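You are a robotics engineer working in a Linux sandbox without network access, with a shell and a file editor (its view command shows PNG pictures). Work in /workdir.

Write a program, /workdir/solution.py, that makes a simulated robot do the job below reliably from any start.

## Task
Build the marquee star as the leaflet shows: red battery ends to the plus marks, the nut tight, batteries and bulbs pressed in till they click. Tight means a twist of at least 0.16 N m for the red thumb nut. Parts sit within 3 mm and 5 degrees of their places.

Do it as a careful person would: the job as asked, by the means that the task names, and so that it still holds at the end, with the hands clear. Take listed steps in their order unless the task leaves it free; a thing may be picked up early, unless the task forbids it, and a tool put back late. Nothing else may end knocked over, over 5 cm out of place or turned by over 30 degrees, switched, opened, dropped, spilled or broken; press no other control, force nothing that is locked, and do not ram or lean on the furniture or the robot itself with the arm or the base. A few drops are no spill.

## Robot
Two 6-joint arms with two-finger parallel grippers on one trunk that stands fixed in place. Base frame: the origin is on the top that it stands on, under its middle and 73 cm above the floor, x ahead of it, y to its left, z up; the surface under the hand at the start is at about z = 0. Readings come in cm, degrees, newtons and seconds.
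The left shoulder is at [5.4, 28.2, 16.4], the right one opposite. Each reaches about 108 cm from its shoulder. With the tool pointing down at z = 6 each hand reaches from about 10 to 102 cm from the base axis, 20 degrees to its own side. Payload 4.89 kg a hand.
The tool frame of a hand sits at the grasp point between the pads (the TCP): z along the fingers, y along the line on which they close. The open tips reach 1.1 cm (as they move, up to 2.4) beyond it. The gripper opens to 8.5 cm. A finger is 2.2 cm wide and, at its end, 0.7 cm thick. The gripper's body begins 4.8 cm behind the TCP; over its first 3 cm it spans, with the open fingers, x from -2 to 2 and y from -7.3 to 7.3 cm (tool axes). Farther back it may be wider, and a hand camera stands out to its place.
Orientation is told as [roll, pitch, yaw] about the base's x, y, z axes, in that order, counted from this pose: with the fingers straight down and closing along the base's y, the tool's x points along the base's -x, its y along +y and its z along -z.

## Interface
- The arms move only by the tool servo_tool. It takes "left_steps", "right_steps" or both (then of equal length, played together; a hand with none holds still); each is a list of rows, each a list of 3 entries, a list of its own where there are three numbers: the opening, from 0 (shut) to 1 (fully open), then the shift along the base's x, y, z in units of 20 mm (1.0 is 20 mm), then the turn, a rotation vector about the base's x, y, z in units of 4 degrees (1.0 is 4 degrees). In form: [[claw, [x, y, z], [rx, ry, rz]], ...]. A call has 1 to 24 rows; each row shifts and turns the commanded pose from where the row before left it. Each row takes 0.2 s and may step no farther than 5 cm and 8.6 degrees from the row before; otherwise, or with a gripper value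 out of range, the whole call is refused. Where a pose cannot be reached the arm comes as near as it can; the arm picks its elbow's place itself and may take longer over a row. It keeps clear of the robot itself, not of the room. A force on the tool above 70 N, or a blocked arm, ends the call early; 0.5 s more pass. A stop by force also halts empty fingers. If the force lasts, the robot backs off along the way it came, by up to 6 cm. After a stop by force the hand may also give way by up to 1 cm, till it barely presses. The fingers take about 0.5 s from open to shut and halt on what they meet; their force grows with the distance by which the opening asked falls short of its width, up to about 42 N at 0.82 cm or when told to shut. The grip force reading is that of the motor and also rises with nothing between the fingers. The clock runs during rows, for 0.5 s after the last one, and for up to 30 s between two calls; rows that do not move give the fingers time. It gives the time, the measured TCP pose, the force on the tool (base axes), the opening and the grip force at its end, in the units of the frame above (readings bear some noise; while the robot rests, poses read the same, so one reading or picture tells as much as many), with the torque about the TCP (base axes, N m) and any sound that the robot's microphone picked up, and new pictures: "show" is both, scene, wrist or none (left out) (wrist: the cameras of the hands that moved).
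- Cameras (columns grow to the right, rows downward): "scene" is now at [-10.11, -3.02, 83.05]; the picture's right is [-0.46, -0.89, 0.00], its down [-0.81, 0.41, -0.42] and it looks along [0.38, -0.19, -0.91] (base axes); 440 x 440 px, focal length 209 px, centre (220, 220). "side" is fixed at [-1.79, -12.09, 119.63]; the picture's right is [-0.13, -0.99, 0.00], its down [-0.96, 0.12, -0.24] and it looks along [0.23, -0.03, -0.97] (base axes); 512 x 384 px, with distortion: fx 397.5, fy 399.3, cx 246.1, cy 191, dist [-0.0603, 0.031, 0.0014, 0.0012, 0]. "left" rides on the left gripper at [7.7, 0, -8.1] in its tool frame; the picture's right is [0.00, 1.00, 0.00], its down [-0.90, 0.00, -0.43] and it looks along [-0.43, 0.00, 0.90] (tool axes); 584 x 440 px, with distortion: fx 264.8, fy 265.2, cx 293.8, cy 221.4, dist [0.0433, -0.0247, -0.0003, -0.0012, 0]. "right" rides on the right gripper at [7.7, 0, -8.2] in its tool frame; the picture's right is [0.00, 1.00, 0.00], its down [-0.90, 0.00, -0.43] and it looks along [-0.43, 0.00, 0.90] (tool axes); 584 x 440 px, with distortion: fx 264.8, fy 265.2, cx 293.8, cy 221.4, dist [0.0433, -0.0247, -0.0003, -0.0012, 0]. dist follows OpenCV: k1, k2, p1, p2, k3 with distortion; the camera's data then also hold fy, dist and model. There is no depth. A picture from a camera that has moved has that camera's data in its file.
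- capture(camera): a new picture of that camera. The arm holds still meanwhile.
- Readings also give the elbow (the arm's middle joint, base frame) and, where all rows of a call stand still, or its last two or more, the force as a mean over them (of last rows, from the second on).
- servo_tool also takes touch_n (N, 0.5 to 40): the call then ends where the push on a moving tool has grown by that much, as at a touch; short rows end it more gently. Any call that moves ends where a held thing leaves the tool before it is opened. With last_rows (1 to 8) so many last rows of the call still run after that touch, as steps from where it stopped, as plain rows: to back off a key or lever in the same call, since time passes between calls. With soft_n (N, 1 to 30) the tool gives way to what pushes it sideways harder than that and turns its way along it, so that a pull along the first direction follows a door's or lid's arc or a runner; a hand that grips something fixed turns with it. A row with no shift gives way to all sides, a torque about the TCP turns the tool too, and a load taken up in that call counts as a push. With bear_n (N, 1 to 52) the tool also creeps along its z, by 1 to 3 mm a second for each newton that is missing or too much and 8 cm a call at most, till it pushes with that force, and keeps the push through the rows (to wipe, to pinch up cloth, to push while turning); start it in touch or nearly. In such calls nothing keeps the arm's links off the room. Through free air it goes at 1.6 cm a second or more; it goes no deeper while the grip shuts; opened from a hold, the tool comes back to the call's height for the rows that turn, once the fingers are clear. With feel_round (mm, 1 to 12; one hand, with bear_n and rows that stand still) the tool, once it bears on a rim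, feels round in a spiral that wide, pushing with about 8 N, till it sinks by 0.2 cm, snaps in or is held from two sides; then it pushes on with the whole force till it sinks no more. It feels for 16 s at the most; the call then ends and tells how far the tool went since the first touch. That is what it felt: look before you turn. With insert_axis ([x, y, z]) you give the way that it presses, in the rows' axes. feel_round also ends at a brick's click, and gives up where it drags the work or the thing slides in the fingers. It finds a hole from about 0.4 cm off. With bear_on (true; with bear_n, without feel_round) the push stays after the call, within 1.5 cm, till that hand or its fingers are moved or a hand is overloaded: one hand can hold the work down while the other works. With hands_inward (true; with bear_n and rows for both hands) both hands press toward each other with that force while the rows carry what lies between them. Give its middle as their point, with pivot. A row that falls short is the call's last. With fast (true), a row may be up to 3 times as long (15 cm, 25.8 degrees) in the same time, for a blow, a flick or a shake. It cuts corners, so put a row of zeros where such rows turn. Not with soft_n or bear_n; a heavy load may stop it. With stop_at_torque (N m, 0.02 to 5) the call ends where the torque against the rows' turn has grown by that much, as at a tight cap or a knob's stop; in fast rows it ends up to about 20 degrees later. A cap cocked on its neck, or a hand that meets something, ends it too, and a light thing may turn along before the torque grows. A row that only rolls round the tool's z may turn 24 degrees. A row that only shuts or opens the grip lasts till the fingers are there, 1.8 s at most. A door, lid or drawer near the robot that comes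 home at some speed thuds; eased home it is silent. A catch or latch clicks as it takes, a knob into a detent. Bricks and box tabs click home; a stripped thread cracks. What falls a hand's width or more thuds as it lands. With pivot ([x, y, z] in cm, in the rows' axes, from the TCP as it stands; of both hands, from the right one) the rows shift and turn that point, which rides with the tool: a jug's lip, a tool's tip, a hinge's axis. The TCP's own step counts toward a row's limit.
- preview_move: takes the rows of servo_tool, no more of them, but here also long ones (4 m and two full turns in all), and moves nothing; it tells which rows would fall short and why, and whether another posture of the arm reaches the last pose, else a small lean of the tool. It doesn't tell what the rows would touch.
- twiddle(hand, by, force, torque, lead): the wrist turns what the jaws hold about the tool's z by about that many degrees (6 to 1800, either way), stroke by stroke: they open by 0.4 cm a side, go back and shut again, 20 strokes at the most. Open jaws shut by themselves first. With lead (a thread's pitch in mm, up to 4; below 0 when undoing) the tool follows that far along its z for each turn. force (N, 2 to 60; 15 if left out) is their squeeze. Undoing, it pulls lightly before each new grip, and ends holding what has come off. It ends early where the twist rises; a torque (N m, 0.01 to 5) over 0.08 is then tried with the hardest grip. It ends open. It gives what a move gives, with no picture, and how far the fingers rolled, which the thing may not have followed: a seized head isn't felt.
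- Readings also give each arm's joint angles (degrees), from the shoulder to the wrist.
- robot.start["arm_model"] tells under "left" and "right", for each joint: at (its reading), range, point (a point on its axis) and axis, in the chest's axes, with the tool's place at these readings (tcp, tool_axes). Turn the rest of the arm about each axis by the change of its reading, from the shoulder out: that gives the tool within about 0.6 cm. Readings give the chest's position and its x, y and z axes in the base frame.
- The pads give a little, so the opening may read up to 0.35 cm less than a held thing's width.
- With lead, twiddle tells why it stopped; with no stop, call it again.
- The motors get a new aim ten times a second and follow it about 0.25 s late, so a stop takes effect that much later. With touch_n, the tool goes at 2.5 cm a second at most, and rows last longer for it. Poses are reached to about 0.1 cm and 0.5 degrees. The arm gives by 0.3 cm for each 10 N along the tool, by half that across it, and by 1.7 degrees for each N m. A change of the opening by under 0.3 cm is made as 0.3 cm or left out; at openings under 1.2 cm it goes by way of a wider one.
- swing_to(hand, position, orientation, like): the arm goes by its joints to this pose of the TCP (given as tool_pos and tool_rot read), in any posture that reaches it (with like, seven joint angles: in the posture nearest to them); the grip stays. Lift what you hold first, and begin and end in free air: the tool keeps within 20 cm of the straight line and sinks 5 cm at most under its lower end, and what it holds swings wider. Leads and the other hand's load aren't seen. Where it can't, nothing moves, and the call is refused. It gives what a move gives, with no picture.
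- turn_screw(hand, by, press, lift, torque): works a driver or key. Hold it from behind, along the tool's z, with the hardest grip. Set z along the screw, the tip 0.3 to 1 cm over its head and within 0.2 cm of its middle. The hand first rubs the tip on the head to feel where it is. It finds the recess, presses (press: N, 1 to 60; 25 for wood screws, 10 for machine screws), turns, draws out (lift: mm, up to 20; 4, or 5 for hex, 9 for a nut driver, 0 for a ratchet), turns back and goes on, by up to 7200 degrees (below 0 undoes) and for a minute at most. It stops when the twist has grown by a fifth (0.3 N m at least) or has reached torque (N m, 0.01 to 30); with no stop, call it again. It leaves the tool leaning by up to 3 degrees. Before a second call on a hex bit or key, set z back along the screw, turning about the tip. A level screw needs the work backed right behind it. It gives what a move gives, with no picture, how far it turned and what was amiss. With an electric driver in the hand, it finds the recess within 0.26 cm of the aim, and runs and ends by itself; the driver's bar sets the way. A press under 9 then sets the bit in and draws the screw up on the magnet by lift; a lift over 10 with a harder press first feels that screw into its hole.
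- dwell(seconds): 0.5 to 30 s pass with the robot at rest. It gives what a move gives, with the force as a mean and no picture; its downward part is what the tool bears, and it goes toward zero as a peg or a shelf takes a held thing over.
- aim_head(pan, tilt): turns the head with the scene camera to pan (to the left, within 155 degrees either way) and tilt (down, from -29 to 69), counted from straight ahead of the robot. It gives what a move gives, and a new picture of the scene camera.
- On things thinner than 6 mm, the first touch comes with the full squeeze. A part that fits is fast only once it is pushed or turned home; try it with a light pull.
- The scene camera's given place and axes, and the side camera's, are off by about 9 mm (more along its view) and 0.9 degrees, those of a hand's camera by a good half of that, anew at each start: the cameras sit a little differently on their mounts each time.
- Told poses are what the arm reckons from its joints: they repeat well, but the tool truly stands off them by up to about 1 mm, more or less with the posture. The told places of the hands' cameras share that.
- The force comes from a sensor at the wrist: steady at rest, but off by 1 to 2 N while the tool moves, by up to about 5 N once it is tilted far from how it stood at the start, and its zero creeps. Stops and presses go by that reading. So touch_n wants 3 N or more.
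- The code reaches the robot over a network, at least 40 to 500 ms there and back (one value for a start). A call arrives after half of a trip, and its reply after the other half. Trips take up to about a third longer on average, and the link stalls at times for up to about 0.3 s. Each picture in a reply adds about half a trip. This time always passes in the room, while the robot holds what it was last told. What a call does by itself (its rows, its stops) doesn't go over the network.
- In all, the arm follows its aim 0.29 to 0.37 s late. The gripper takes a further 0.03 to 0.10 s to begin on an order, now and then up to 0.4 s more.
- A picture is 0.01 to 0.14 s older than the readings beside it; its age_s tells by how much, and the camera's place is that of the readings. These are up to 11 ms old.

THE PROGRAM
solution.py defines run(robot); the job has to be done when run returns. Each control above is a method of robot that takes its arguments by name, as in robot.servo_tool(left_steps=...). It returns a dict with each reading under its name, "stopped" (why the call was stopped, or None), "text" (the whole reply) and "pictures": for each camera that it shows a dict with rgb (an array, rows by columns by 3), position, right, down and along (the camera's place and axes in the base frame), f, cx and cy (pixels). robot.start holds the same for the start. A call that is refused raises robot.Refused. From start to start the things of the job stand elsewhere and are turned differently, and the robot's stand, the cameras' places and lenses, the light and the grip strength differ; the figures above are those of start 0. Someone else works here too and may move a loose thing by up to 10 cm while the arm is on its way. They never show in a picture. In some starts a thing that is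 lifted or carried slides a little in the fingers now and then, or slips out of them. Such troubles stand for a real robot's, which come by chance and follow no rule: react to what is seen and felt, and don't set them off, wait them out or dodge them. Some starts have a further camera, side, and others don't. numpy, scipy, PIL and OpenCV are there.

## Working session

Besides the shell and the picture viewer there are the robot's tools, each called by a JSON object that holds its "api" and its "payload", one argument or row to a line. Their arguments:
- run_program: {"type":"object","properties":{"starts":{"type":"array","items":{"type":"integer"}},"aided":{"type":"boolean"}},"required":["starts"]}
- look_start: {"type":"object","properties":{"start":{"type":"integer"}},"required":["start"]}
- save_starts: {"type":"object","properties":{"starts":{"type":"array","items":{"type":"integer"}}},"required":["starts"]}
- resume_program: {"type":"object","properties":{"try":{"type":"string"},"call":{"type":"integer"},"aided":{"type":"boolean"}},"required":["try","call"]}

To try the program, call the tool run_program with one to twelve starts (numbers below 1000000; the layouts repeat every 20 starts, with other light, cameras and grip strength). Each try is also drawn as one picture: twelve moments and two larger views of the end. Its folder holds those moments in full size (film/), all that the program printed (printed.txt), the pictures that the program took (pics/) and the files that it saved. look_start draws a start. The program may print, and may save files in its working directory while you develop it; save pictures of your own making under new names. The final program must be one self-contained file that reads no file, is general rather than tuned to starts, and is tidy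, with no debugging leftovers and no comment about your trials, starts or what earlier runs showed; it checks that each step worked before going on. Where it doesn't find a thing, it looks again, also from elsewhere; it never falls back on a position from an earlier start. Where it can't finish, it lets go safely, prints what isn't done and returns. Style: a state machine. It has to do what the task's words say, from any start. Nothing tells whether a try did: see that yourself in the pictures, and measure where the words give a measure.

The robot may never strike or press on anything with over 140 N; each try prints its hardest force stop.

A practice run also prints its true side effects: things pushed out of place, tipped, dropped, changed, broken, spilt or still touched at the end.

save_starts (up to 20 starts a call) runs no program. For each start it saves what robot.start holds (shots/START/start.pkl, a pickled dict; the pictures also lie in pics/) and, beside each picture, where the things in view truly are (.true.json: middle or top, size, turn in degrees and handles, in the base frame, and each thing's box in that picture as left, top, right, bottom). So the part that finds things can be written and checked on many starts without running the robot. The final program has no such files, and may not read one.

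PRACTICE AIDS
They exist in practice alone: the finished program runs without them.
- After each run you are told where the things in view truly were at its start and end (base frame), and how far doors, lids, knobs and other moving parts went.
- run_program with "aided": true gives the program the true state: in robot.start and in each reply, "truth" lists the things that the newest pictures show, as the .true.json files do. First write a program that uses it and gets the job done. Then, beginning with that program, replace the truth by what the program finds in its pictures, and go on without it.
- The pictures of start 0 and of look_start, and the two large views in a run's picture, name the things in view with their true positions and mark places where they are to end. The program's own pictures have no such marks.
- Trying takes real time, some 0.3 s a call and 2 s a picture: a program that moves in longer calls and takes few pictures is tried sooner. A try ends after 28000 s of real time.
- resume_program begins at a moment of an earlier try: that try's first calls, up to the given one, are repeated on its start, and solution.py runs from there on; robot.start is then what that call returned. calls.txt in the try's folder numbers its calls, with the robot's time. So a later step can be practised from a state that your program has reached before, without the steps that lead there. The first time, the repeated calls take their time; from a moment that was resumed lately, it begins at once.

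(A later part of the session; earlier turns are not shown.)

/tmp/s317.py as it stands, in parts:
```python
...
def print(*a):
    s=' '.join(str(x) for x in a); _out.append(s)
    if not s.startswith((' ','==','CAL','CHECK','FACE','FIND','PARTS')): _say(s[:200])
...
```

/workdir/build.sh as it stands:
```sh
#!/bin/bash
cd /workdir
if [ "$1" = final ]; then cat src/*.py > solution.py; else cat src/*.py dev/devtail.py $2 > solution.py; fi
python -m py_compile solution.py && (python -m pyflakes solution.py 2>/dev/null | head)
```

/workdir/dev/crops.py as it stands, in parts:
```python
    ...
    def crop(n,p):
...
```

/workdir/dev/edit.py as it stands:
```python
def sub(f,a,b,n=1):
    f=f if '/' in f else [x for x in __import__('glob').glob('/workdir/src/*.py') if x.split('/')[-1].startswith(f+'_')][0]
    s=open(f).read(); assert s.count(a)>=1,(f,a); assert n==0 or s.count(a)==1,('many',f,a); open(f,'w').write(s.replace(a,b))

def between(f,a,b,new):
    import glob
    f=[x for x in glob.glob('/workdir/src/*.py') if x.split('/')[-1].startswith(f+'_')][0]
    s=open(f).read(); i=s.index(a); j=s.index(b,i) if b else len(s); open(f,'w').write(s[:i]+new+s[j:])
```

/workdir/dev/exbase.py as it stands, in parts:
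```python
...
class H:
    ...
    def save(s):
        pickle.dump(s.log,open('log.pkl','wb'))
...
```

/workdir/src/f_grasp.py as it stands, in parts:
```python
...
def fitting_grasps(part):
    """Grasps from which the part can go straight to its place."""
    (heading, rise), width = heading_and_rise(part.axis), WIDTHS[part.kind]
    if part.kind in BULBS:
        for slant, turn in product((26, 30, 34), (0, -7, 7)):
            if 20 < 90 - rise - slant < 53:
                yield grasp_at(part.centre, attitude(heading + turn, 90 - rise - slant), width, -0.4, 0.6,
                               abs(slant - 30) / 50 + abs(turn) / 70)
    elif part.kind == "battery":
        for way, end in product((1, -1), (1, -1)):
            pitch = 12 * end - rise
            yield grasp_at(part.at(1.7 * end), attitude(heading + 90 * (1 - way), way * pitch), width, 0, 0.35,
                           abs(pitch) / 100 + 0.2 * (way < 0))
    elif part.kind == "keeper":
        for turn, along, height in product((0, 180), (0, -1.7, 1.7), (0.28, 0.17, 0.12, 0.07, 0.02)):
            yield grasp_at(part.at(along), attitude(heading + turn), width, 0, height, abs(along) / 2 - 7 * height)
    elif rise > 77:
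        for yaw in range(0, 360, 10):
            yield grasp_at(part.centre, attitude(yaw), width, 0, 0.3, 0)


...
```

{"api": "resume_program", "payload": {
  "try": "054_start400",
  "call": 86,
  "aided": true
}}

```text
start 400: the program ran to its end; ended at 223 s after 27 calls; force stops 0; side effects: none; picture: runs/066_start400/film.png
truly, at the start (base frame, cm): battery keeper middle [20.2, 10.5, 1.9], turned -90.0 degrees; star face middle [24.4, -63.1, 1.8], turned 93.0 degrees; glitter rosette middle [47.9, 1.5, 1.4], turned -110.0 degrees; teal battery middle [38.0, -10.6, 1.6], turned 167.0 degrees; teal battery middle [22.5, 20.5, 0.7], turned -47.0 degrees; red thumb nut middle [45.6, 14.0, 1.6], turned -40.0 degrees; red bulb middle [11.2, -3.7, 0.9], turned -80.0 degrees; red bulb middle [22.1, 0.9, 1.8], turned 172.0 degrees; red bulb middle [23.2, -3.2, 1.8], turned 99.0 degrees; red bulb middle [40.1, 6.1, 1.8], turned 25.0 degrees; red bulb middle [10.4, -0.3, 0.9], turned 39.0 degrees; gold bulb middle [37.5, -4.9, 1.8], turned -113.0 degrees; gold bulb middle [25.4, 16.7, 0.9], turned 161.0 degrees; gold bulb middle [35.5, 22.7, 0.9], turned -175.0 degrees; gold bulb middle [18.5, 6.2, 1.8], turned 144.0 degrees; gold bulb middle [34.8, 11.5, 1.8], turned 174.0 degrees
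truly, at the end (base frame, cm): battery keeper middle [28.2, -27.0, 3.0], turned -90.0 degrees; star face middle [24.4, -63.1, 1.8], turned 93.0 degrees; glitter rosette middle [47.9, 1.5, 1.4], turned -110.0 degrees; teal battery middle [26.1, -27.0, 2.1], turned -90.0 degrees; teal battery middle [30.3, -27.0, 2.1], turned -91.0 degrees; red thumb nut middle [45.6, 14.0, 1.6], turned -40.0 degrees; red bulb middle [11.2, -3.7, 0.9], turned -80.0 degrees; red bulb middle [22.1, 0.9, 1.8], turned 173.0 degrees; red bulb middle [23.2, -3.2, 1.8], turned 98.0 degrees; red bulb middle [40.1, 6.1, 1.8], turned 26.0 degrees; red bulb middle [10.4, -0.3, 0.9], turned 39.0 degrees; gold bulb middle [37.5, -4.9, 1.8], turned -113.0 degrees; gold bulb middle [25.4, 16.7, 0.9], turned 161.0 degrees; gold bulb middle [35.5, 22.7, 0.9], turned -175.0 degrees; gold bulb middle [18.5, 6.2, 1.8], turned 144.0 degrees; gold bulb middle [34.8, 11.5, 1.8], turned 174.0 degrees
real 68 sim 223.3 calls 113 left ['star face'] 13
```

```bash
cd /workdir && cat runs/066_start400/log.txt | cut -c1-220
```

```text
== next [86]
== keeper:locate [86 0]
  part [20.22 10.6   1.99] [-1. -0. -0.] 0.74 true [20.2, 10.5, 1.9] err [0.02 0.1  0.09] tilt 0 yaw -90.0 z [1.7, 2.2]
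== keeper:take [89 173.7]
    [93 181.7] {'touch_n': 4.0} [20.27, 10.58, 3.69] F [0.1, 0.5, 0.5] w 2.49 
    [94 182.9] servo_t [20.27, 10.53, 3.7] F [-0.2, -2.2, 1.3] w 1.8 
== keeper:lift [94 182.9]
    [95 184.5] {'touch_n': 7.0} [20.26, 10.53, 3.7] F [0.5, 0.1, 0.0] w 1.8 stopped in row 5 (left hand): touch
    [96 186.0] servo_t [20.17, 10.57, 3.7] F [0.3, 0.4, 0.4] w 2.29 
    [98 188.3] servo_t [20.21, 10.59, 3.98] F [0.1, -0.4, 2.2] w 1.8 
    [99 191.7] {'touch_n': 7.0} [20.22, 10.61, 4.54] F [0.2, 0.3, -0.3] w 1.8 
== keeper:fit [100 193.8]
  inhand [102] [-0.01  0.05  2.  ] [1. 0. 0.] moved [-0.01  0.05  0.09] 0.0 s 0.55 lean,yaw 0.0 0.0 true [28.2, -26.9, 8.7] err [ 0.02  0.11 -0.03] tilt 0 yaw -90.0 z [8.5, 8.9]
  TRACK [ 0.01 -0.04  0.  ] -0.08
    [104 206.1] {'touch_n': 4.0} [28.22, -26.94, 4.98] F [0.2, 0.2, 0.9] w 1.8 
    [105 207.2] servo_t [28.22, -26.94, 4.97] F [0.2, 0.2, 0.8] w 2.29 
== keeper:secure [106 209.3]
    [109 217.2] {'touch_n': 4.0} [28.23, -26.96, 5.63] F [0.0, 0.3, 1.0] w 1.28 stopped in row 14 (left hand): touch
CHECK top keeper -0.008415779131725643
  TRACK [ 0.02 -0.03  0.  ] -0.03
CHECK askew 0.04876734461605281
== keeper:check [113 223.3]
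  goal [ 28.22 -26.9    2.99] true [28.2, -27.0, 3.0] err [ 0.02  0.1  -0.01] tilt 0 yaw -90.0 z [2.8, 3.2]
== next [113]
```

```bash
cd /workdir/dev && cat > e.py <<'E'
from edit import *
sub('f','(0.28, 0.17, 0.12, 0.07, 0.02)','(0.35, 0.17, 0.12, 0.07, 0.02)')
E
python e.py; cd /workdir && ./build.sh final && cp solution.py final_v5.py && rm -rf src_bak67 && cp -r src src_bak67 && awk 'length>120' solution.py | wc -l; grep -n -i -E "open\(|pickle|truth|debug|TODO|start [0-9]|trial|hold_board|PULL_OFF" solution.py; wc -l solution.py
```

```text
0
1908 solution.py
```

{"api": "run_program", "payload": {
  "starts": [501,503,504,506,507,510,512,514,516,519,520,525]
}}

```text
start 501: the program ran to its end; ended at 1284 s after 492 calls; force stops 0; side effects: none; picture: runs/067_start501/film.png
truly, at the start (base frame, cm): battery keeper middle [25.2, 15.5, 1.9], turned -90.0 degrees; star face middle [30.8, -59.7, 1.8], turned -117.0 degrees; glitter rosette middle [44.3, -3.0, 1.4], turned 54.0 degrees; teal battery middle [22.1, 28.9, 0.7], turned -139.0 degrees; teal battery middle [48.5, 28.6, 0.7], turned -9.0 degrees; red thumb nut middle [53.4, 13.9, 1.6], turned -112.0 degrees; red bulb middle [17.0, 7.2, 0.9], turned -158.0 degrees; red bulb middle [31.5, 28.2, 0.9], turned 155.0 degrees; red bulb middle [50.9, 2.9, 1.8], turned 138.0 degrees; red bulb middle [49.4, 17.6, 1.8], turned 55.0 degrees; red bulb middle [19.2, -2.7, 1.6], turned -150.0 degrees; gold bulb middle [29.6, -2.6, 1.8], turned 157.0 degrees; gold bulb middle [39.9, 23.0, 0.9], turned 118.0 degrees; gold bulb middle [31.7, 22.7, 0.9], turned 103.0 degrees; gold bulb middle [24.9, 2.9, 1.8], turned 75.0 degrees; gold bulb middle [23.4, 20.4, 1.6], turned 69.0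 degrees
truly, at the end (base frame, cm): battery keeper middle [33.1, -21.9, 3.0], turned -89.0 degrees; star face middle [34.4, -21.8, 4.2], turned -89.0 degrees; glitter rosette middle [33.1, -21.8, 5.5], turned 35.0 degrees; teal battery middle [35.3, -21.9, 2.1], turned -88.0 degrees; teal battery middle [31.1, -21.9, 2.1], turned -89.0 degrees; red thumb nut middle [33.2, -21.9, 6.6], turned -166.0 degrees; red bulb middle [28.7, -25.3, 4.0], turned -149.0 degrees; red bulb middle [28.6, -18.7, 4.0], turned 92.0 degrees; red bulb middle [34.8, -16.6, 4.0], turned 74.0 degrees; red bulb middle [35.0, -27.2, 4.0], turned 106.0 degrees; red bulb middle [38.8, -21.8, 4.0], turned 31.0 degrees; gold bulb middle [42.6, -21.8, 4.0], turned 48.0 degrees; gold bulb middle [36.2, -30.8, 4.0], turned 106.0 degrees; gold bulb middle [25.5, -16.5, 4.0], turned 75.0 degrees; gold bulb middle [25.6, -27.5, 4.0], turned -75.0 degrees; gold bulb middle [36.0, -12.9, 4.0], turned 104.0 degrees
The star is built.

start 503: the program ran to its end; ended at 1202 s after 506 calls; force stops 0; side effects: none; picture: runs/067_start503/film.png
truly, at the start (base frame, cm): battery keeper middle [25.2, 5.5, 1.9], turned -90.0 degrees; star face middle [25.3, -63.4, 1.8], turned -112.0 degrees; glitter rosette middle [49.1, -3.5, 1.4], turned 131.0 degrees; teal battery middle [32.8, 17.0, 0.7], turned -159.0 degrees; teal battery middle [26.0, -6.4, 1.6], turned 76.0 degrees; red thumb nut middle [52.6, 5.9, 1.6], turned 165.0 degrees; red bulb middle [15.7, -10.9, 0.9], turned -135.0 degrees; red bulb middle [27.5, 0.6, 1.8], turned 128.0 degrees; red bulb middle [18.8, -1.5, 1.5], turned 153.0 degrees; red bulb middle [35.7, 12.2, 0.9], turned 57.0 degrees; red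 bulb middle [49.1, 15.8, 0.9], turned -84.0 degrees; gold bulb middle [25.7, 14.1, 0.9], turned 60.0 degrees; gold bulb middle [35.0, -9.4, 1.8], turned 149.0 degrees; gold bulb middle [48.7, -15.7, 1.8], turned -81.0 degrees; gold bulb middle [42.8, -13.1, 1.8], turned 105.0 degrees; gold bulb middle [43.6, 10.7, 1.3], turned 43.0 degrees
truly, at the end (base frame, cm): battery keeper middle [33.3, -32.0, 3.0], turned -91.0 degrees; star face middle [34.6, -32.0, 4.2], turned -90.0 degrees; glitter rosette middle [33.3, -31.9, 5.5], turned 101.0 degrees; teal battery middle [35.4, -32.0, 2.1], turned -90.0 degrees; teal battery middle [31.2, -32.0, 2.1], turned -90.0 degrees; red thumb nut middle [33.3, -32.0, 6.6], turned 105.0 degrees; red bulb middle [28.8, -35.3, 4.0], turned -148.0 degrees; red bulb middle [35.0, -26.7, 4.0], turned 74.0 degrees; red bulb middle [35.1, -37.4, 4.0], turned 78.0 degrees; red bulb middle [38.9, -32.0, 4.0], turned 150.0 degrees; red bulb middle [28.8, -28.8, 4.0], turned 59.0 degrees; gold bulb middle [36.2, -41.0, 4.0], turned 105.0 degrees; gold bulb middle [42.7, -32.0, 4.0], turned 105.0 degrees; gold bulb middle [25.7, -26.5, 4.0], turned 135.0 degrees; gold bulb middle [25.7, -37.6, 4.0], turned 136.0 degrees; gold bulb middle [36.2, -23.1, 4.0], turned 107.0 degrees
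The star is built.

start 504: the program ran to its end; ended at 1273 s after 492 calls; force stops 0; side effects: none; picture: runs/067_start504/film.png
truly, at the start (base frame, cm): battery keeper middle [25.2, 15.5, 1.9], turned -90.0 degrees; star face middle [29.3, -59.9, 1.8], turned 129.0 degrees; glitter rosette middle [50.5, 16.6, 1.4], turned -178.0 degrees; teal battery middle [35.6, 26.4, 0.7], turned 12.0 degrees; teal battery middle [12.9, -2.8, 0.7], turned -59.0 degrees; red thumb nut middle [38.5, 21.2, 0.7], turned -24.0 degrees; red bulb middle [47.8, 8.4, 1.8], turned -110.0 degrees; red bulb middle [52.1, 2.2, 1.8], turned -93.0 degrees; red bulb middle [49.2, -2.1, 1.8], turned -130.0 degrees; red bulb middle [18.8, -8.3, 0.9], turned -131.0 degrees; red bulb middle [28.9, 7.3, 1.8], turned -170.0 degrees; gold bulb middle [44.6, 2.3, 1.8], turned -23.0 degrees; gold bulb middle [52.1, 23.8, 0.9], turned 70.0 degrees; gold bulb middle [23.8, 23.6, 0.9], turned 62.0 degrees; gold bulb middle [52.6, 8.9, 1.8], turned -28.0 degrees; gold bulb middle [43.1, 23.3, 0.9], turned -146.0 degrees
truly, at the end (base frame, cm): battery keeper middle [33.4, -22.0, 3.0], turned -91.0 degrees; star face middle [32.3, -22.6, 4.2], turned 126.0 degrees; glitter rosette middle [33.3, -21.9, 5.5], turned 136.0 degrees; teal battery middle [35.5, -21.9, 2.1], turned -90.0 degrees; teal battery middle [31.3, -21.9, 2.1], turned -90.0 degrees; red thumb nut middle [33.4, -21.9, 6.6], turned -57.0 degrees; red bulb middle [28.8, -18.6, 4.0], turned 60.0 degrees; red bulb middle [35.1, -27.3, 4.0], turned 90.0 degrees; red bulb middle [28.8, -25.2, 4.0], turned 33.0 degrees; red bulb middle [39.0, -22.0, 4.0], turned 60.0 degrees; red bulb middle [35.1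, -16.6, 4.0], turned 75.0 degrees; gold bulb middle [25.7, -27.4, 4.0], turned 76.0 degrees; gold bulb middle [25.8, -16.4, 4.0], turned 104.0 degrees; gold bulb middle [42.8, -22.0, 4.0], turned 72.0 degrees; gold bulb middle [36.2, -30.9, 4.0], turned 86.0 degrees; gold bulb middle [36.3, -13.0, 4.0], turned 73.0 degrees
The star is built.

start 506: the program ran to its end; ended at 1382 s after 503 calls; force stops 0; side effects: none; picture: runs/067_start506/film.png
truly, at the start (base frame, cm): battery keeper middle [25.2, 5.5, 1.9], turned -90.0 degrees; star face middle [24.4, -61.5, 1.8], turned -7.0 degrees; glitter rosette middle [45.4, 19.6, 0.5], turned -154.0 degrees; teal battery middle [29.1, 19.2, 0.7], turned -179.0 degrees; teal battery middle [36.2, -0.6, 1.6], turned 12.0 degrees; red thumb nut middle [41.4, 7.9, 1.6], turned 89.0 degrees; red bulb middle [36.6, 3.9, 1.8], turned 51.0 degrees; red bulb middle [23.7, -15.0, 1.8], turned 151.0 degrees; red bulb middle [45.0, -0.5, 1.8], turned -13.0 degrees; red bulb middle [20.4, 10.9, 1.5], turned 58.0 degrees; red bulb middle [53.2, -4.5, 1.8], turned -163.0 degrees; gold bulb middle [43.8, -11.5, 1.8], turned -61.0 degrees; gold bulb middle [33.8, -5.8, 1.8], turned 88.0 degrees; gold bulb middle [46.2, 13.8, 0.9], turned 88.0 degrees; gold bulb middle [49.5, -7.4, 1.8], turned 19.0 degrees; gold bulb middle [23.2, 10.7, 1.3], turned 162.0 degrees
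truly, at the end (base frame, cm): battery keeper middle [33.3, -31.9, 3.0], turned -90.0 degrees; star face middle [33.7, -30.7, 4.2], turned -18.0 degrees; glitter rosette middle [33.2, -31.9, 5.5], turned 156.0 degrees; teal battery middle [35.4, -31.9, 2.1], turned -90.0 degrees; teal battery middle [31.2, -32.0, 2.1], turned -90.0 degrees; red thumb nut middle [33.3, -31.9, 6.6], turned 31.0 degrees; red bulb middle [38.9, -31.9, 4.0], turned 91.0 degrees; red bulb middle [28.8, -35.3, 4.0], turned 59.0 degrees; red bulb middle [28.8, -28.7, 4.0], turned 90.0 degrees; red bulb middle [35.0, -26.6, 4.0], turned 76.0 degrees; red bulb middle [35.1, -37.3, 4.0], turned 75.0 degrees; gold bulb middle [25.7, -37.5, 4.0], turned 82.0 degrees; gold bulb middle [42.7, -31.9, 4.0], turned -15.0 degrees; gold bulb middle [36.3, -40.9, 4.0], turned 106.0 degrees; gold bulb middle [25.7, -26.5, 4.0], turned 73.0 degrees; gold bulb middle [36.2, -23.0, 4.0], turned 14.0 degrees
The star is built.

start 507: the program ran to its end; ended at 1424 s after 543 calls; force stops 0; side effects: none; picture: runs/067_start507/film.png
truly, at the start (base frame, cm): battery keeper middle [25.2, 15.5, 1.9], turned -90.0 degrees; star face middle [27.7, -59.2, 1.8], turned 169.0 degrees; glitter rosette middle [45.9, 28.6, 0.5], turned -157.0 degrees; teal battery middle [17.3, -2.4, 0.7], turned -40.0 degrees; teal battery middle [38.6, 22.3, 1.1], turned 101.0 degrees; red thumb nut middle [31.5, 3.3, 1.6], turned -47.0 degrees; red bulb middle [17.9, 10.8, 0.9], turned -177.0 degrees; red bulb middle [49.3, 12.6, 1.8], turned 46.0 degrees; red bulb middle [43.3, -3.6, 1.8], turned 177.0 degrees; red bulb middle [23.9, 25.7, 0.9], turned 139.0 degrees; red bulb middle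 [26.3, 4.9, 1.8], turned 128.0 degrees; gold bulb middle [50.0, 1.9, 1.8], turned 151.0 degrees; gold bulb middle [30.7, 24.3, 0.9], turned 146.0 degrees; gold bulb middle [30.7, 9.1, 1.8], turned -22.0 degrees; gold bulb middle [34.6, -4.5, 1.8], turned 150.0 degrees; gold bulb middle [19.0, 6.2, 1.3], turned 130.0 degrees
truly, at the end (base frame, cm): battery keeper middle [33.2, -22.1, 3.0], turned -89.0 degrees; star face middle [33.6, -23.3, 4.2], turned -162.0 degrees; glitter rosette middle [33.2, -22.2, 5.5], turned 144.0 degrees; teal battery middle [35.3, -22.1, 2.1], turned -89.0 degrees; teal battery middle [31.1, -22.1, 2.1], turned -89.0 degrees; red thumb nut middle [33.2, -22.1, 6.6], turned -50.0 degrees; red bulb middle [34.9, -16.8, 4.0], turned -165.0 degrees; red bulb middle [35.0, -27.4, 4.0], turned 105.0 degrees; red bulb middle [28.7, -25.4, 4.0], turned 29.0 degrees; red bulb middle [28.7, -18.8, 4.0], turned 91.0 degrees; red bulb middle [38.8, -22.1, 4.0], turned 90.0 degrees; gold bulb middle [36.1, -31.0, 4.0], turned 61.0 degrees; gold bulb middle [36.1, -13.1, 4.0], turned -165.0 degrees; gold bulb middle [42.6, -22.1, 4.0], turned 74.0 degrees; gold bulb middle [25.6, -27.6, 4.0], turned 104.0 degrees; gold bulb middle [25.6, -16.6, 4.0], turned 104.0 degrees
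The star is built.

start 510: the program ran to its end; ended at 1585 s after 606 calls; force stops 0; side effects: none; picture: runs/067_start510/film.png
truly, at the start (base frame, cm): battery keeper middle [25.2, 15.5, 1.9], turned -90.0 degrees; star face middle [25.2, -56.9, 1.8], turned -176.0 degrees; glitter rosette middle [36.4, 24.9, 0.5], turned -112.0 degrees; teal battery middle [21.7, -5.0, 1.6], turned 6.0 degrees; teal battery middle [29.0, -5.7, 1.6], turned 154.0 degrees; red thumb nut middle [30.0, 22.4, 0.7], turned -160.0 degrees; red bulb middle [36.0, 15.1, 1.8], turned -150.0 degrees; red bulb middle [44.5, 23.0, 0.9], turned 68.0 degrees; red bulb middle [54.0, 7.0, 1.8], turned 81.0 degrees; red bulb middle [24.5, 26.0, 0.9], turned 77.0 degrees; red bulb middle [37.3, 4.3, 1.8], turned 162.0 degrees; gold bulb middle [28.1, 7.9, 1.8], turned 152.0 degrees; gold bulb middle [46.1, -3.4, 1.8], turned 16.0 degrees; gold bulb middle [38.2, 8.6, 1.8], turned -103.0 degrees; gold bulb middle [32.5, 13.6, 1.8], turned -37.0 degrees; gold bulb middle [52.6, 13.5, 1.8], turned -58.0 degrees
truly, at the end (base frame, cm): battery keeper middle [33.3, -22.2, 3.0], turned -88.0 degrees; star face middle [33.7, -23.3, 4.2], turned -162.0 degrees; glitter rosette middle [33.3, -22.1, 5.5], turned -169.0 degrees; teal battery middle [31.2, -22.2, 2.2], turned -90.0 degrees; teal battery middle [35.4, -22.1, 2.1], turned -90.0 degrees; red thumb nut middle [33.3, -22.1, 6.6], turned 170.0 degrees; red bulb middle [35.0, -16.8, 4.0], turned 104.0 degrees; red bulb middle [28.8, -25.5, 4.0], turned 28.0 degrees; red bulb middle [38.9, -22.1, 4.0], turned 59.0 degrees; red bulb middle [35.1, -27.5, 4.0], turned 89.0 degrees; red bulb middle [28.8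, -18.9, 4.0], turned 35.0 degrees; gold bulb middle [25.7, -16.7, 4.0], turned 119.0 degrees; gold bulb middle [25.7, -27.7, 4.0], turned 61.0 degrees; gold bulb middle [42.7, -22.1, 4.0], turned 104.0 degrees; gold bulb middle [36.2, -13.2, 4.0], turned 75.0 degrees; gold bulb middle [36.3, -31.1, 4.0], turned 139.0 degrees
first battery: the battery is not in its place
second battery: the left arm was stopped as it rose: the held thing left the tool
The star is built.

start 512: the program ran to its end; ended at 1406 s after 543 calls; force stops 0; side effects: none; picture: runs/067_start512/film.png
truly, at the start (base frame, cm): battery keeper middle [25.2, 15.5, 1.9], turned -90.0 degrees; star face middle [32.1, -54.5, 1.8], turned 8.0 degrees; glitter rosette middle [43.4, 11.5, 1.4], turned -54.0 degrees; teal battery middle [41.7, 2.4, 1.6], turned -100.0 degrees; teal battery middle [28.0, 10.3, 1.6], turned 25.0 degrees; red thumb nut middle [30.6, 26.3, 0.7], turned 31.0 degrees; red bulb middle [18.6, 14.0, 0.9], turned -153.0 degrees; red bulb middle [47.4, -0.6, 1.8], turned 110.0 degrees; red bulb middle [42.3, -3.5, 1.8], turned 157.0 degrees; red bulb middle [47.9, 22.6, 0.9], turned -66.0 degrees; red bulb middle [14.6, 5.2, 0.9], turned -101.0 degrees; gold bulb middle [53.3, 2.8, 1.8], turned 126.0 degrees; gold bulb middle [51.7, 16.8, 1.8], turned 100.0 degrees; gold bulb middle [32.9, 18.4, 1.8], turned -142.0 degrees; gold bulb middle [22.4, 23.2, 0.9], turned -47.0 degrees; gold bulb middle [48.3, 4.6, 1.8], turned -90.0 degrees
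truly, at the end (base frame, cm): battery keeper middle [33.3, -22.0, 3.0], turned -89.0 degrees; star face middle [33.6, -20.9, 4.2], turned -17.0 degrees; glitter rosette middle [33.4, -22.0, 5.5], turned -83.0 degrees; teal battery middle [31.2, -22.1, 2.1], turned -90.0 degrees; teal battery middle [35.4, -22.0, 2.1], turned -89.0 degrees; red thumb nut middle [33.3, -22.0, 6.6], turned -44.0 degrees; red bulb middle [35.0, -16.7, 4.0], turned 44.0 degrees; red bulb middle [35.1, -27.3, 4.0], turned 104.0 degrees; red bulb middle [28.8, -25.4, 4.0], turned 29.0 degrees; red bulb middle [38.9, -22.0, 4.0], turned 48.0 degrees; red bulb middle [28.7, -18.8, 4.0], turned -61.0 degrees; gold bulb middle [25.6, -16.6, 4.0], turned 91.0 degrees; gold bulb middle [25.8, -27.7, 4.0], turned 45.0 degrees; gold bulb middle [36.1, -13.1, 4.0], turned 135.0 degrees; gold bulb middle [36.3, -30.9, 4.0], turned 106.0 degrees; gold bulb middle [42.7, -21.9, 4.0], turned 16.0 degrees
The star is built.

start 514: the program ran to its end; ended at 1492 s after 526 calls; force stops 0; side effects: none; picture: runs/067_start514/film.png
truly, at the start (base frame, cm): battery keeper middle [25.2, 15.5, 1.9], turned -90.0 degrees; star face middle [28.8, -56.8, 1.8], turned -18.0 degrees; glitter rosette middle [44.7, -4.1, 1.4], turned -83.0 degrees; teal battery middle [23.7, -0.1, 1.6], turned -88.0 degrees; teal battery middle [42.6, 2.8, 1.6], turned 18.0 degrees; red thumb nut middle [41.7, 12.7, 1.6], turned 169.0 degrees; red bulb middle [18.6, 9.4, 0.9], turned -165.0 degrees; red bulb middle [27.8, 1.4, 1.8], turned 51.0 degrees; red bulb middle [29.7, 10.4, 1.8], turned 107.0 degrees; red bulb middle [22.5, 26.9, 0.9], turned 154.0 degrees; red bulb middle [52.5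, 13.2, 1.8], turned 95.0 degrees; gold bulb middle [31.9, 22.1, 0.9], turned 173.0 degrees; gold bulb middle [38.0, -1.1, 1.8], turned 100.0 degrees; gold bulb middle [40.9, 24.3, 0.9], turned -81.0 degrees; gold bulb middle [26.8, 6.9, 1.8], turned 90.0 degrees; gold bulb middle [18.0, 23.9, 0.9], turned 154.0 degrees
truly, at the end (base frame, cm): battery keeper middle [33.2, -22.0, 3.0], turned -90.0 degrees; star face middle [33.6, -21.0, 4.2], turned -18.0 degrees; glitter rosette middle [33.2, -22.0, 5.5], turned -102.0 degrees; teal battery middle [35.3, -22.1, 2.1], turned -91.0 degrees; teal battery middle [31.1, -22.1, 2.1], turned -89.0 degrees; red thumb nut middle [33.2, -22.1, 6.6], turned 108.0 degrees; red bulb middle [34.9, -16.7, 4.0], turned 45.0 degrees; red bulb middle [28.7, -25.4, 4.0], turned 62.0 degrees; red bulb middle [38.8, -22.0, 4.0], turned 93.0 degrees; red bulb middle [28.6, -18.8, 4.0], turned 92.0 degrees; red bulb middle [35.0, -27.4, 4.0], turned 87.0 degrees; gold bulb middle [36.2, -31.0, 4.0], turned 76.0 degrees; gold bulb middle [42.6, -22.0, 4.0], turned 3.0 degrees; gold bulb middle [25.5, -16.6, 4.0], turned 92.0 degrees; gold bulb middle [36.0, -13.1, 4.0], turned 76.0 degrees; gold bulb middle [25.6, -27.7, 4.0], turned 76.0 degrees
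first battery: the fingers did not close on the battery as expected
The star is built.

start 516: the program ran to its end; ended at 1166 s after 477 calls; force stops 0; side effects: none; picture: runs/067_start516/film.png
truly, at the start (base frame, cm): battery keeper middle [25.2, 5.5, 1.9], turned -90.0 degrees; star face middle [30.0, -65.3, 1.8], turned -114.0 degrees; glitter rosette middle [43.4, 1.5, 1.4], turned 14.0 degrees; teal battery middle [21.2, -8.2, 1.6], turned -12.0 degrees; teal battery middle [20.7, 1.5, 1.6], turned -166.0 degrees; red thumb nut middle [29.2, 19.8, 0.7], turned -135.0 degrees; red bulb middle [39.3, -10.5, 1.8], turned 152.0 degrees; red bulb middle [17.9, 13.1, 0.9], turned 111.0 degrees; red bulb middle [42.9, 7.8, 1.8], turned 129.0 degrees; red bulb middle [32.6, 14.5, 0.9], turned 157.0 degrees; red bulb middle [44.9, 14.5, 0.9], turned 171.0 degrees; gold bulb middle [36.2, -17.1, 1.8], turned -137.0 degrees; gold bulb middle [49.2, -2.5, 1.8], turned 95.0 degrees; gold bulb middle [21.4, -3.8, 1.8], turned 49.0 degrees; gold bulb middle [53.6, 6.9, 1.8], turned 58.0 degrees; gold bulb middle [27.4, 1.9, 1.8], turned -45.0 degrees
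truly, at the end (base frame, cm): battery keeper middle [33.2, -32.1, 3.0], turned -91.0 degrees; star face middle [34.3, -32.1, 4.2], turned -91.0 degrees; glitter rosette middle [33.1, -32.1, 5.5], turned -19.0 degrees; teal battery middle [31.1, -32.1, 2.1], turned -91.0 degrees; teal battery middle [35.3, -32.2, 2.1], turned -90.0 degrees; red thumb nut middle [33.2, -32.1, 6.6], turned 161.0 degrees; red bulb middle [28.6, -35.3, 4.0], turned 48.0 degrees; red bulb middle [28.7, -28.7, 4.0], turned 61.0 degrees; red bulb middle [34.8, -37.5, 4.0], turned 107.0 degrees; red bulb middle [38.8, -32.2, 4.0], turned 91.0 degrees; red bulb middle [35.0, -26.8, 4.0], turned 91.0 degrees; gold bulb middle [25.7, -26.5, 4.0], turned 105.0 degrees; gold bulb middle [42.6, -32.3, 4.0], turned 30.0 degrees; gold bulb middle [25.5, -37.5, 4.0], turned 105.0 degrees; gold bulb middle [36.2, -23.2, 4.0], turned -153.0 degrees; gold bulb middle [35.9, -41.1, 4.0], turned 58.0 degrees
The star is built.

start 519: the program ran to its end; ended at 1262 s after 519 calls; force stops 0; side effects: none; picture: runs/067_start519/film.png
truly, at the start (base frame, cm): battery keeper middle [25.2, 5.5, 1.9], turned -90.0 degrees; star face middle [24.0, -63.7, 1.8], turned 103.0 degrees; glitter rosette middle [45.9, 15.4, 0.5], turned -76.0 degrees; teal battery middle [27.2, -11.5, 1.6], turned 134.0 degrees; teal battery middle [46.5, -14.8, 1.6], turned -149.0 degrees; red thumb nut middle [42.2, 0.0, 1.6], turned -112.0 degrees; red bulb middle [37.8, 14.0, 0.9], turned 24.0 degrees; red bulb middle [42.5, 9.3, 1.8], turned 61.0 degrees; red bulb middle [52.9, -7.2, 1.8], turned 99.0 degrees; red bulb middle [23.2, -4.3, 1.8], turned 167.0 degrees; red bulb middle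 [52.0, 5.2, 1.8], turned 90.0 degrees; gold bulb middle [50.9, -3.2, 1.8], turned 154.0 degrees; gold bulb middle [38.8, -16.7, 1.8], turned -102.0 degrees; gold bulb middle [36.5, -6.3, 1.8], turned -176.0 degrees; gold bulb middle [25.7, 10.7, 1.3], turned 129.0 degrees; gold bulb middle [28.8, 17.0, 0.9], turned 103.0 degrees
truly, at the end (base frame, cm): battery keeper middle [33.1, -32.1, 3.0], turned -90.0 degrees; star face middle [32.1, -32.8, 4.2], turned 126.0 degrees; glitter rosette middle [33.1, -32.0, 5.5], turned -117.0 degrees; teal battery middle [35.2, -32.1, 2.1], turned -89.0 degrees; teal battery middle [31.0, -32.1, 2.1], turned -90.0 degrees; red thumb nut middle [33.1, -32.1, 6.6], turned -156.0 degrees; red bulb middle [28.6, -28.8, 4.0], turned 58.0 degrees; red bulb middle [34.8, -37.4, 4.0], turned 103.0 degrees; red bulb middle [38.7, -32.1, 4.0], turned 101.0 degrees; red bulb middle [34.9, -26.8, 4.0], turned 75.0 degrees; red bulb middle [28.6, -35.4, 4.0], turned 58.0 degrees; gold bulb middle [25.5, -37.6, 4.0], turned 76.0 degrees; gold bulb middle [25.5, -26.5, 4.0], turned 105.0 degrees; gold bulb middle [42.5, -32.1, 4.0], turned 31.0 degrees; gold bulb middle [36.1, -23.2, 4.0], turned 76.0 degrees; gold bulb middle [36.0, -41.0, 4.0], turned 108.0 degrees
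The star is built.

start 520: the program ran to its end; ended at 1224 s after 504 calls; force stops 0; side effects: none; picture: runs/067_start520/film.png
truly, at the start (base frame, cm): battery keeper middle [20.2, 10.5, 1.9], turned -90.0 degrees; star face middle [24.4, -63.1, 1.8], turned 93.0 degrees; glitter rosette middle [47.9, 1.5, 1.4], turned -110.0 degrees; teal battery middle [38.0, -10.6, 1.6], turned 167.0 degrees; teal battery middle [22.5, 20.5, 0.7], turned -47.0 degrees; red thumb nut middle [45.6, 14.0, 1.6], turned -40.0 degrees; red bulb middle [11.2, -3.7, 0.9], turned -80.0 degrees; red bulb middle [22.1, 0.9, 1.8], turned 172.0 degrees; red bulb middle [23.2, -3.2, 1.8], turned 99.0 degrees; red bulb middle [40.1, 6.1, 1.8], turned 25.0 degrees; red bulb middle [10.4, -0.3, 0.9], turned 39.0 degrees; gold bulb middle [37.5, -4.9, 1.8], turned -113.0 degrees; gold bulb middle [25.4, 16.7, 0.9], turned 161.0 degrees; gold bulb middle [35.5, 22.7, 0.9], turned -175.0 degrees; gold bulb middle [18.5, 6.2, 1.8], turned 144.0 degrees; gold bulb middle [34.8, 11.5, 1.8], turned 174.0 degrees
truly, at the end (base frame, cm): battery keeper middle [28.2, -26.9, 3.0], turned -90.0 degrees; star face middle [27.2, -27.5, 4.2], turned 126.0 degrees; glitter rosette middle [28.2, -26.8, 5.5], turned -137.0 degrees; teal battery middle [26.1, -26.9, 2.1], turned -90.0 degrees; teal battery middle [30.3, -26.9, 2.1], turned -91.0 degrees; red thumb nut middle [28.2, -26.9, 6.6], turned -113.0 degrees; red bulb middle [23.7, -23.6, 4.0], turned -92.0 degrees; red bulb middle [29.9, -21.5, 4.0], turned 75.0 degrees; red bulb middle [23.7, -30.2, 4.0], turned 63.0 degrees; red bulb middle [29.9, -32.2, 4.0], turned 91.0 degrees; red bulb middle [33.8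, -26.8, 4.0], turned -133.0 degrees; gold bulb middle [20.6, -32.4, 4.0], turned -15.0 degrees; gold bulb middle [20.6, -21.4, 4.0], turned 75.0 degrees; gold bulb middle [37.6, -26.8, 4.0], turned 59.0 degrees; gold bulb middle [31.1, -35.8, 4.0], turned 76.0 degrees; gold bulb middle [31.1, -17.9, 4.0], turned 120.0 degrees
The star is built.

start 525: the program ran to its end; ended at 1288 s after 520 calls; force stops 0; side effects: none; picture: runs/067_start525/film.png
truly, at the start (base frame, cm): battery keeper middle [25.2, 25.5, 1.9], turned -90.0 degrees; star face middle [29.4, -48.5, 1.8], turned 106.0 degrees; glitter rosette middle [40.3, 11.4, 1.4], turned -177.0 degrees; teal battery middle [18.5, 17.9, 1.3], turned 164.0 degrees; teal battery middle [15.0, 0.2, 0.7], turned 57.0 degrees; red thumb nut middle [28.2, 11.1, 1.6], turned 54.0 degrees; red bulb middle [27.1, 29.9, 1.8], turned 99.0 degrees; red bulb middle [43.4, 35.2, 0.9], turned -174.0 degrees; red bulb middle [36.5, 23.6, 1.8], turned 169.0 degrees; red bulb middle [47.5, 8.5, 1.8], turned 55.0 degrees; red bulb middle [46.6, 28.8, 1.8], turned 135.0 degrees; gold bulb middle [31.0, 33.3, 0.9], turned -82.0 degrees; gold bulb middle [49.8, 31.1, 1.2], turned 125.0 degrees; gold bulb middle [41.8, 27.5, 1.8], turned -84.0 degrees; gold bulb middle [52.7, 16.5, 1.8], turned -98.0 degrees; gold bulb middle [21.6, 10.6, 1.8], turned -119.0 degrees
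truly, at the end (base frame, cm): battery keeper middle [33.3, -12.0, 3.0], turned -90.0 degrees; star face middle [32.3, -12.7, 4.2], turned 125.0 degrees; glitter rosette middle [33.3, -12.0, 5.5], turned 157.0 degrees; teal battery middle [35.5, -12.0, 2.1], turned -91.0 degrees; teal battery middle [31.3, -12.0, 2.1], turned -91.0 degrees; red thumb nut middle [33.4, -12.0, 6.6], turned 8.0 degrees; red bulb middle [39.0, -12.1, 4.0], turned 19.0 degrees; red bulb middle [28.8, -8.7, 4.0], turned 90.0 degrees; red bulb middle [35.1, -6.7, 4.0], turned 74.0 degrees; red bulb middle [28.8, -15.3, 4.0], turned 59.0 degrees; red bulb middle [35.0, -17.4, 4.0], turned 101.0 degrees; gold bulb middle [25.8, -6.5, 4.0], turned 73.0 degrees; gold bulb middle [36.3, -3.1, 4.0], turned -16.0 degrees; gold bulb middle [42.8, -12.1, 4.0], turned 29.0 degrees; gold bulb middle [36.2, -21.0, 4.0], turned 75.0 degrees; gold bulb middle [25.7, -17.5, 4.0], turned 43.0 degrees
The star is built.
```

```bash
cd /workdir && cmp solution.py final_v5.py && cmp solution.py runs/067_start510/solution.py && echo same && python - <<'P'
from PIL import Image
import glob
ims=[]
for s in (510,514):
    f=sorted(glob.glob(f'runs/067_start{s}/film/*.png'))[-1]
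    im=Image.open(f).convert('RGB'); print(f,im.size)
    ims.append(im.crop((110,110,330,290)).resize((660,540),Image.LANCZOS))
o=Image.new('RGB',(1320,540))
for k,im in enumerate(ims): o.paste(im,(660*k,0))
o.save('view/end67.png')
P
```

```text
same
runs/067_start510/film/11_1585s.png (640, 400)
runs/067_start514/film/11_1492s.png (640, 400)
```

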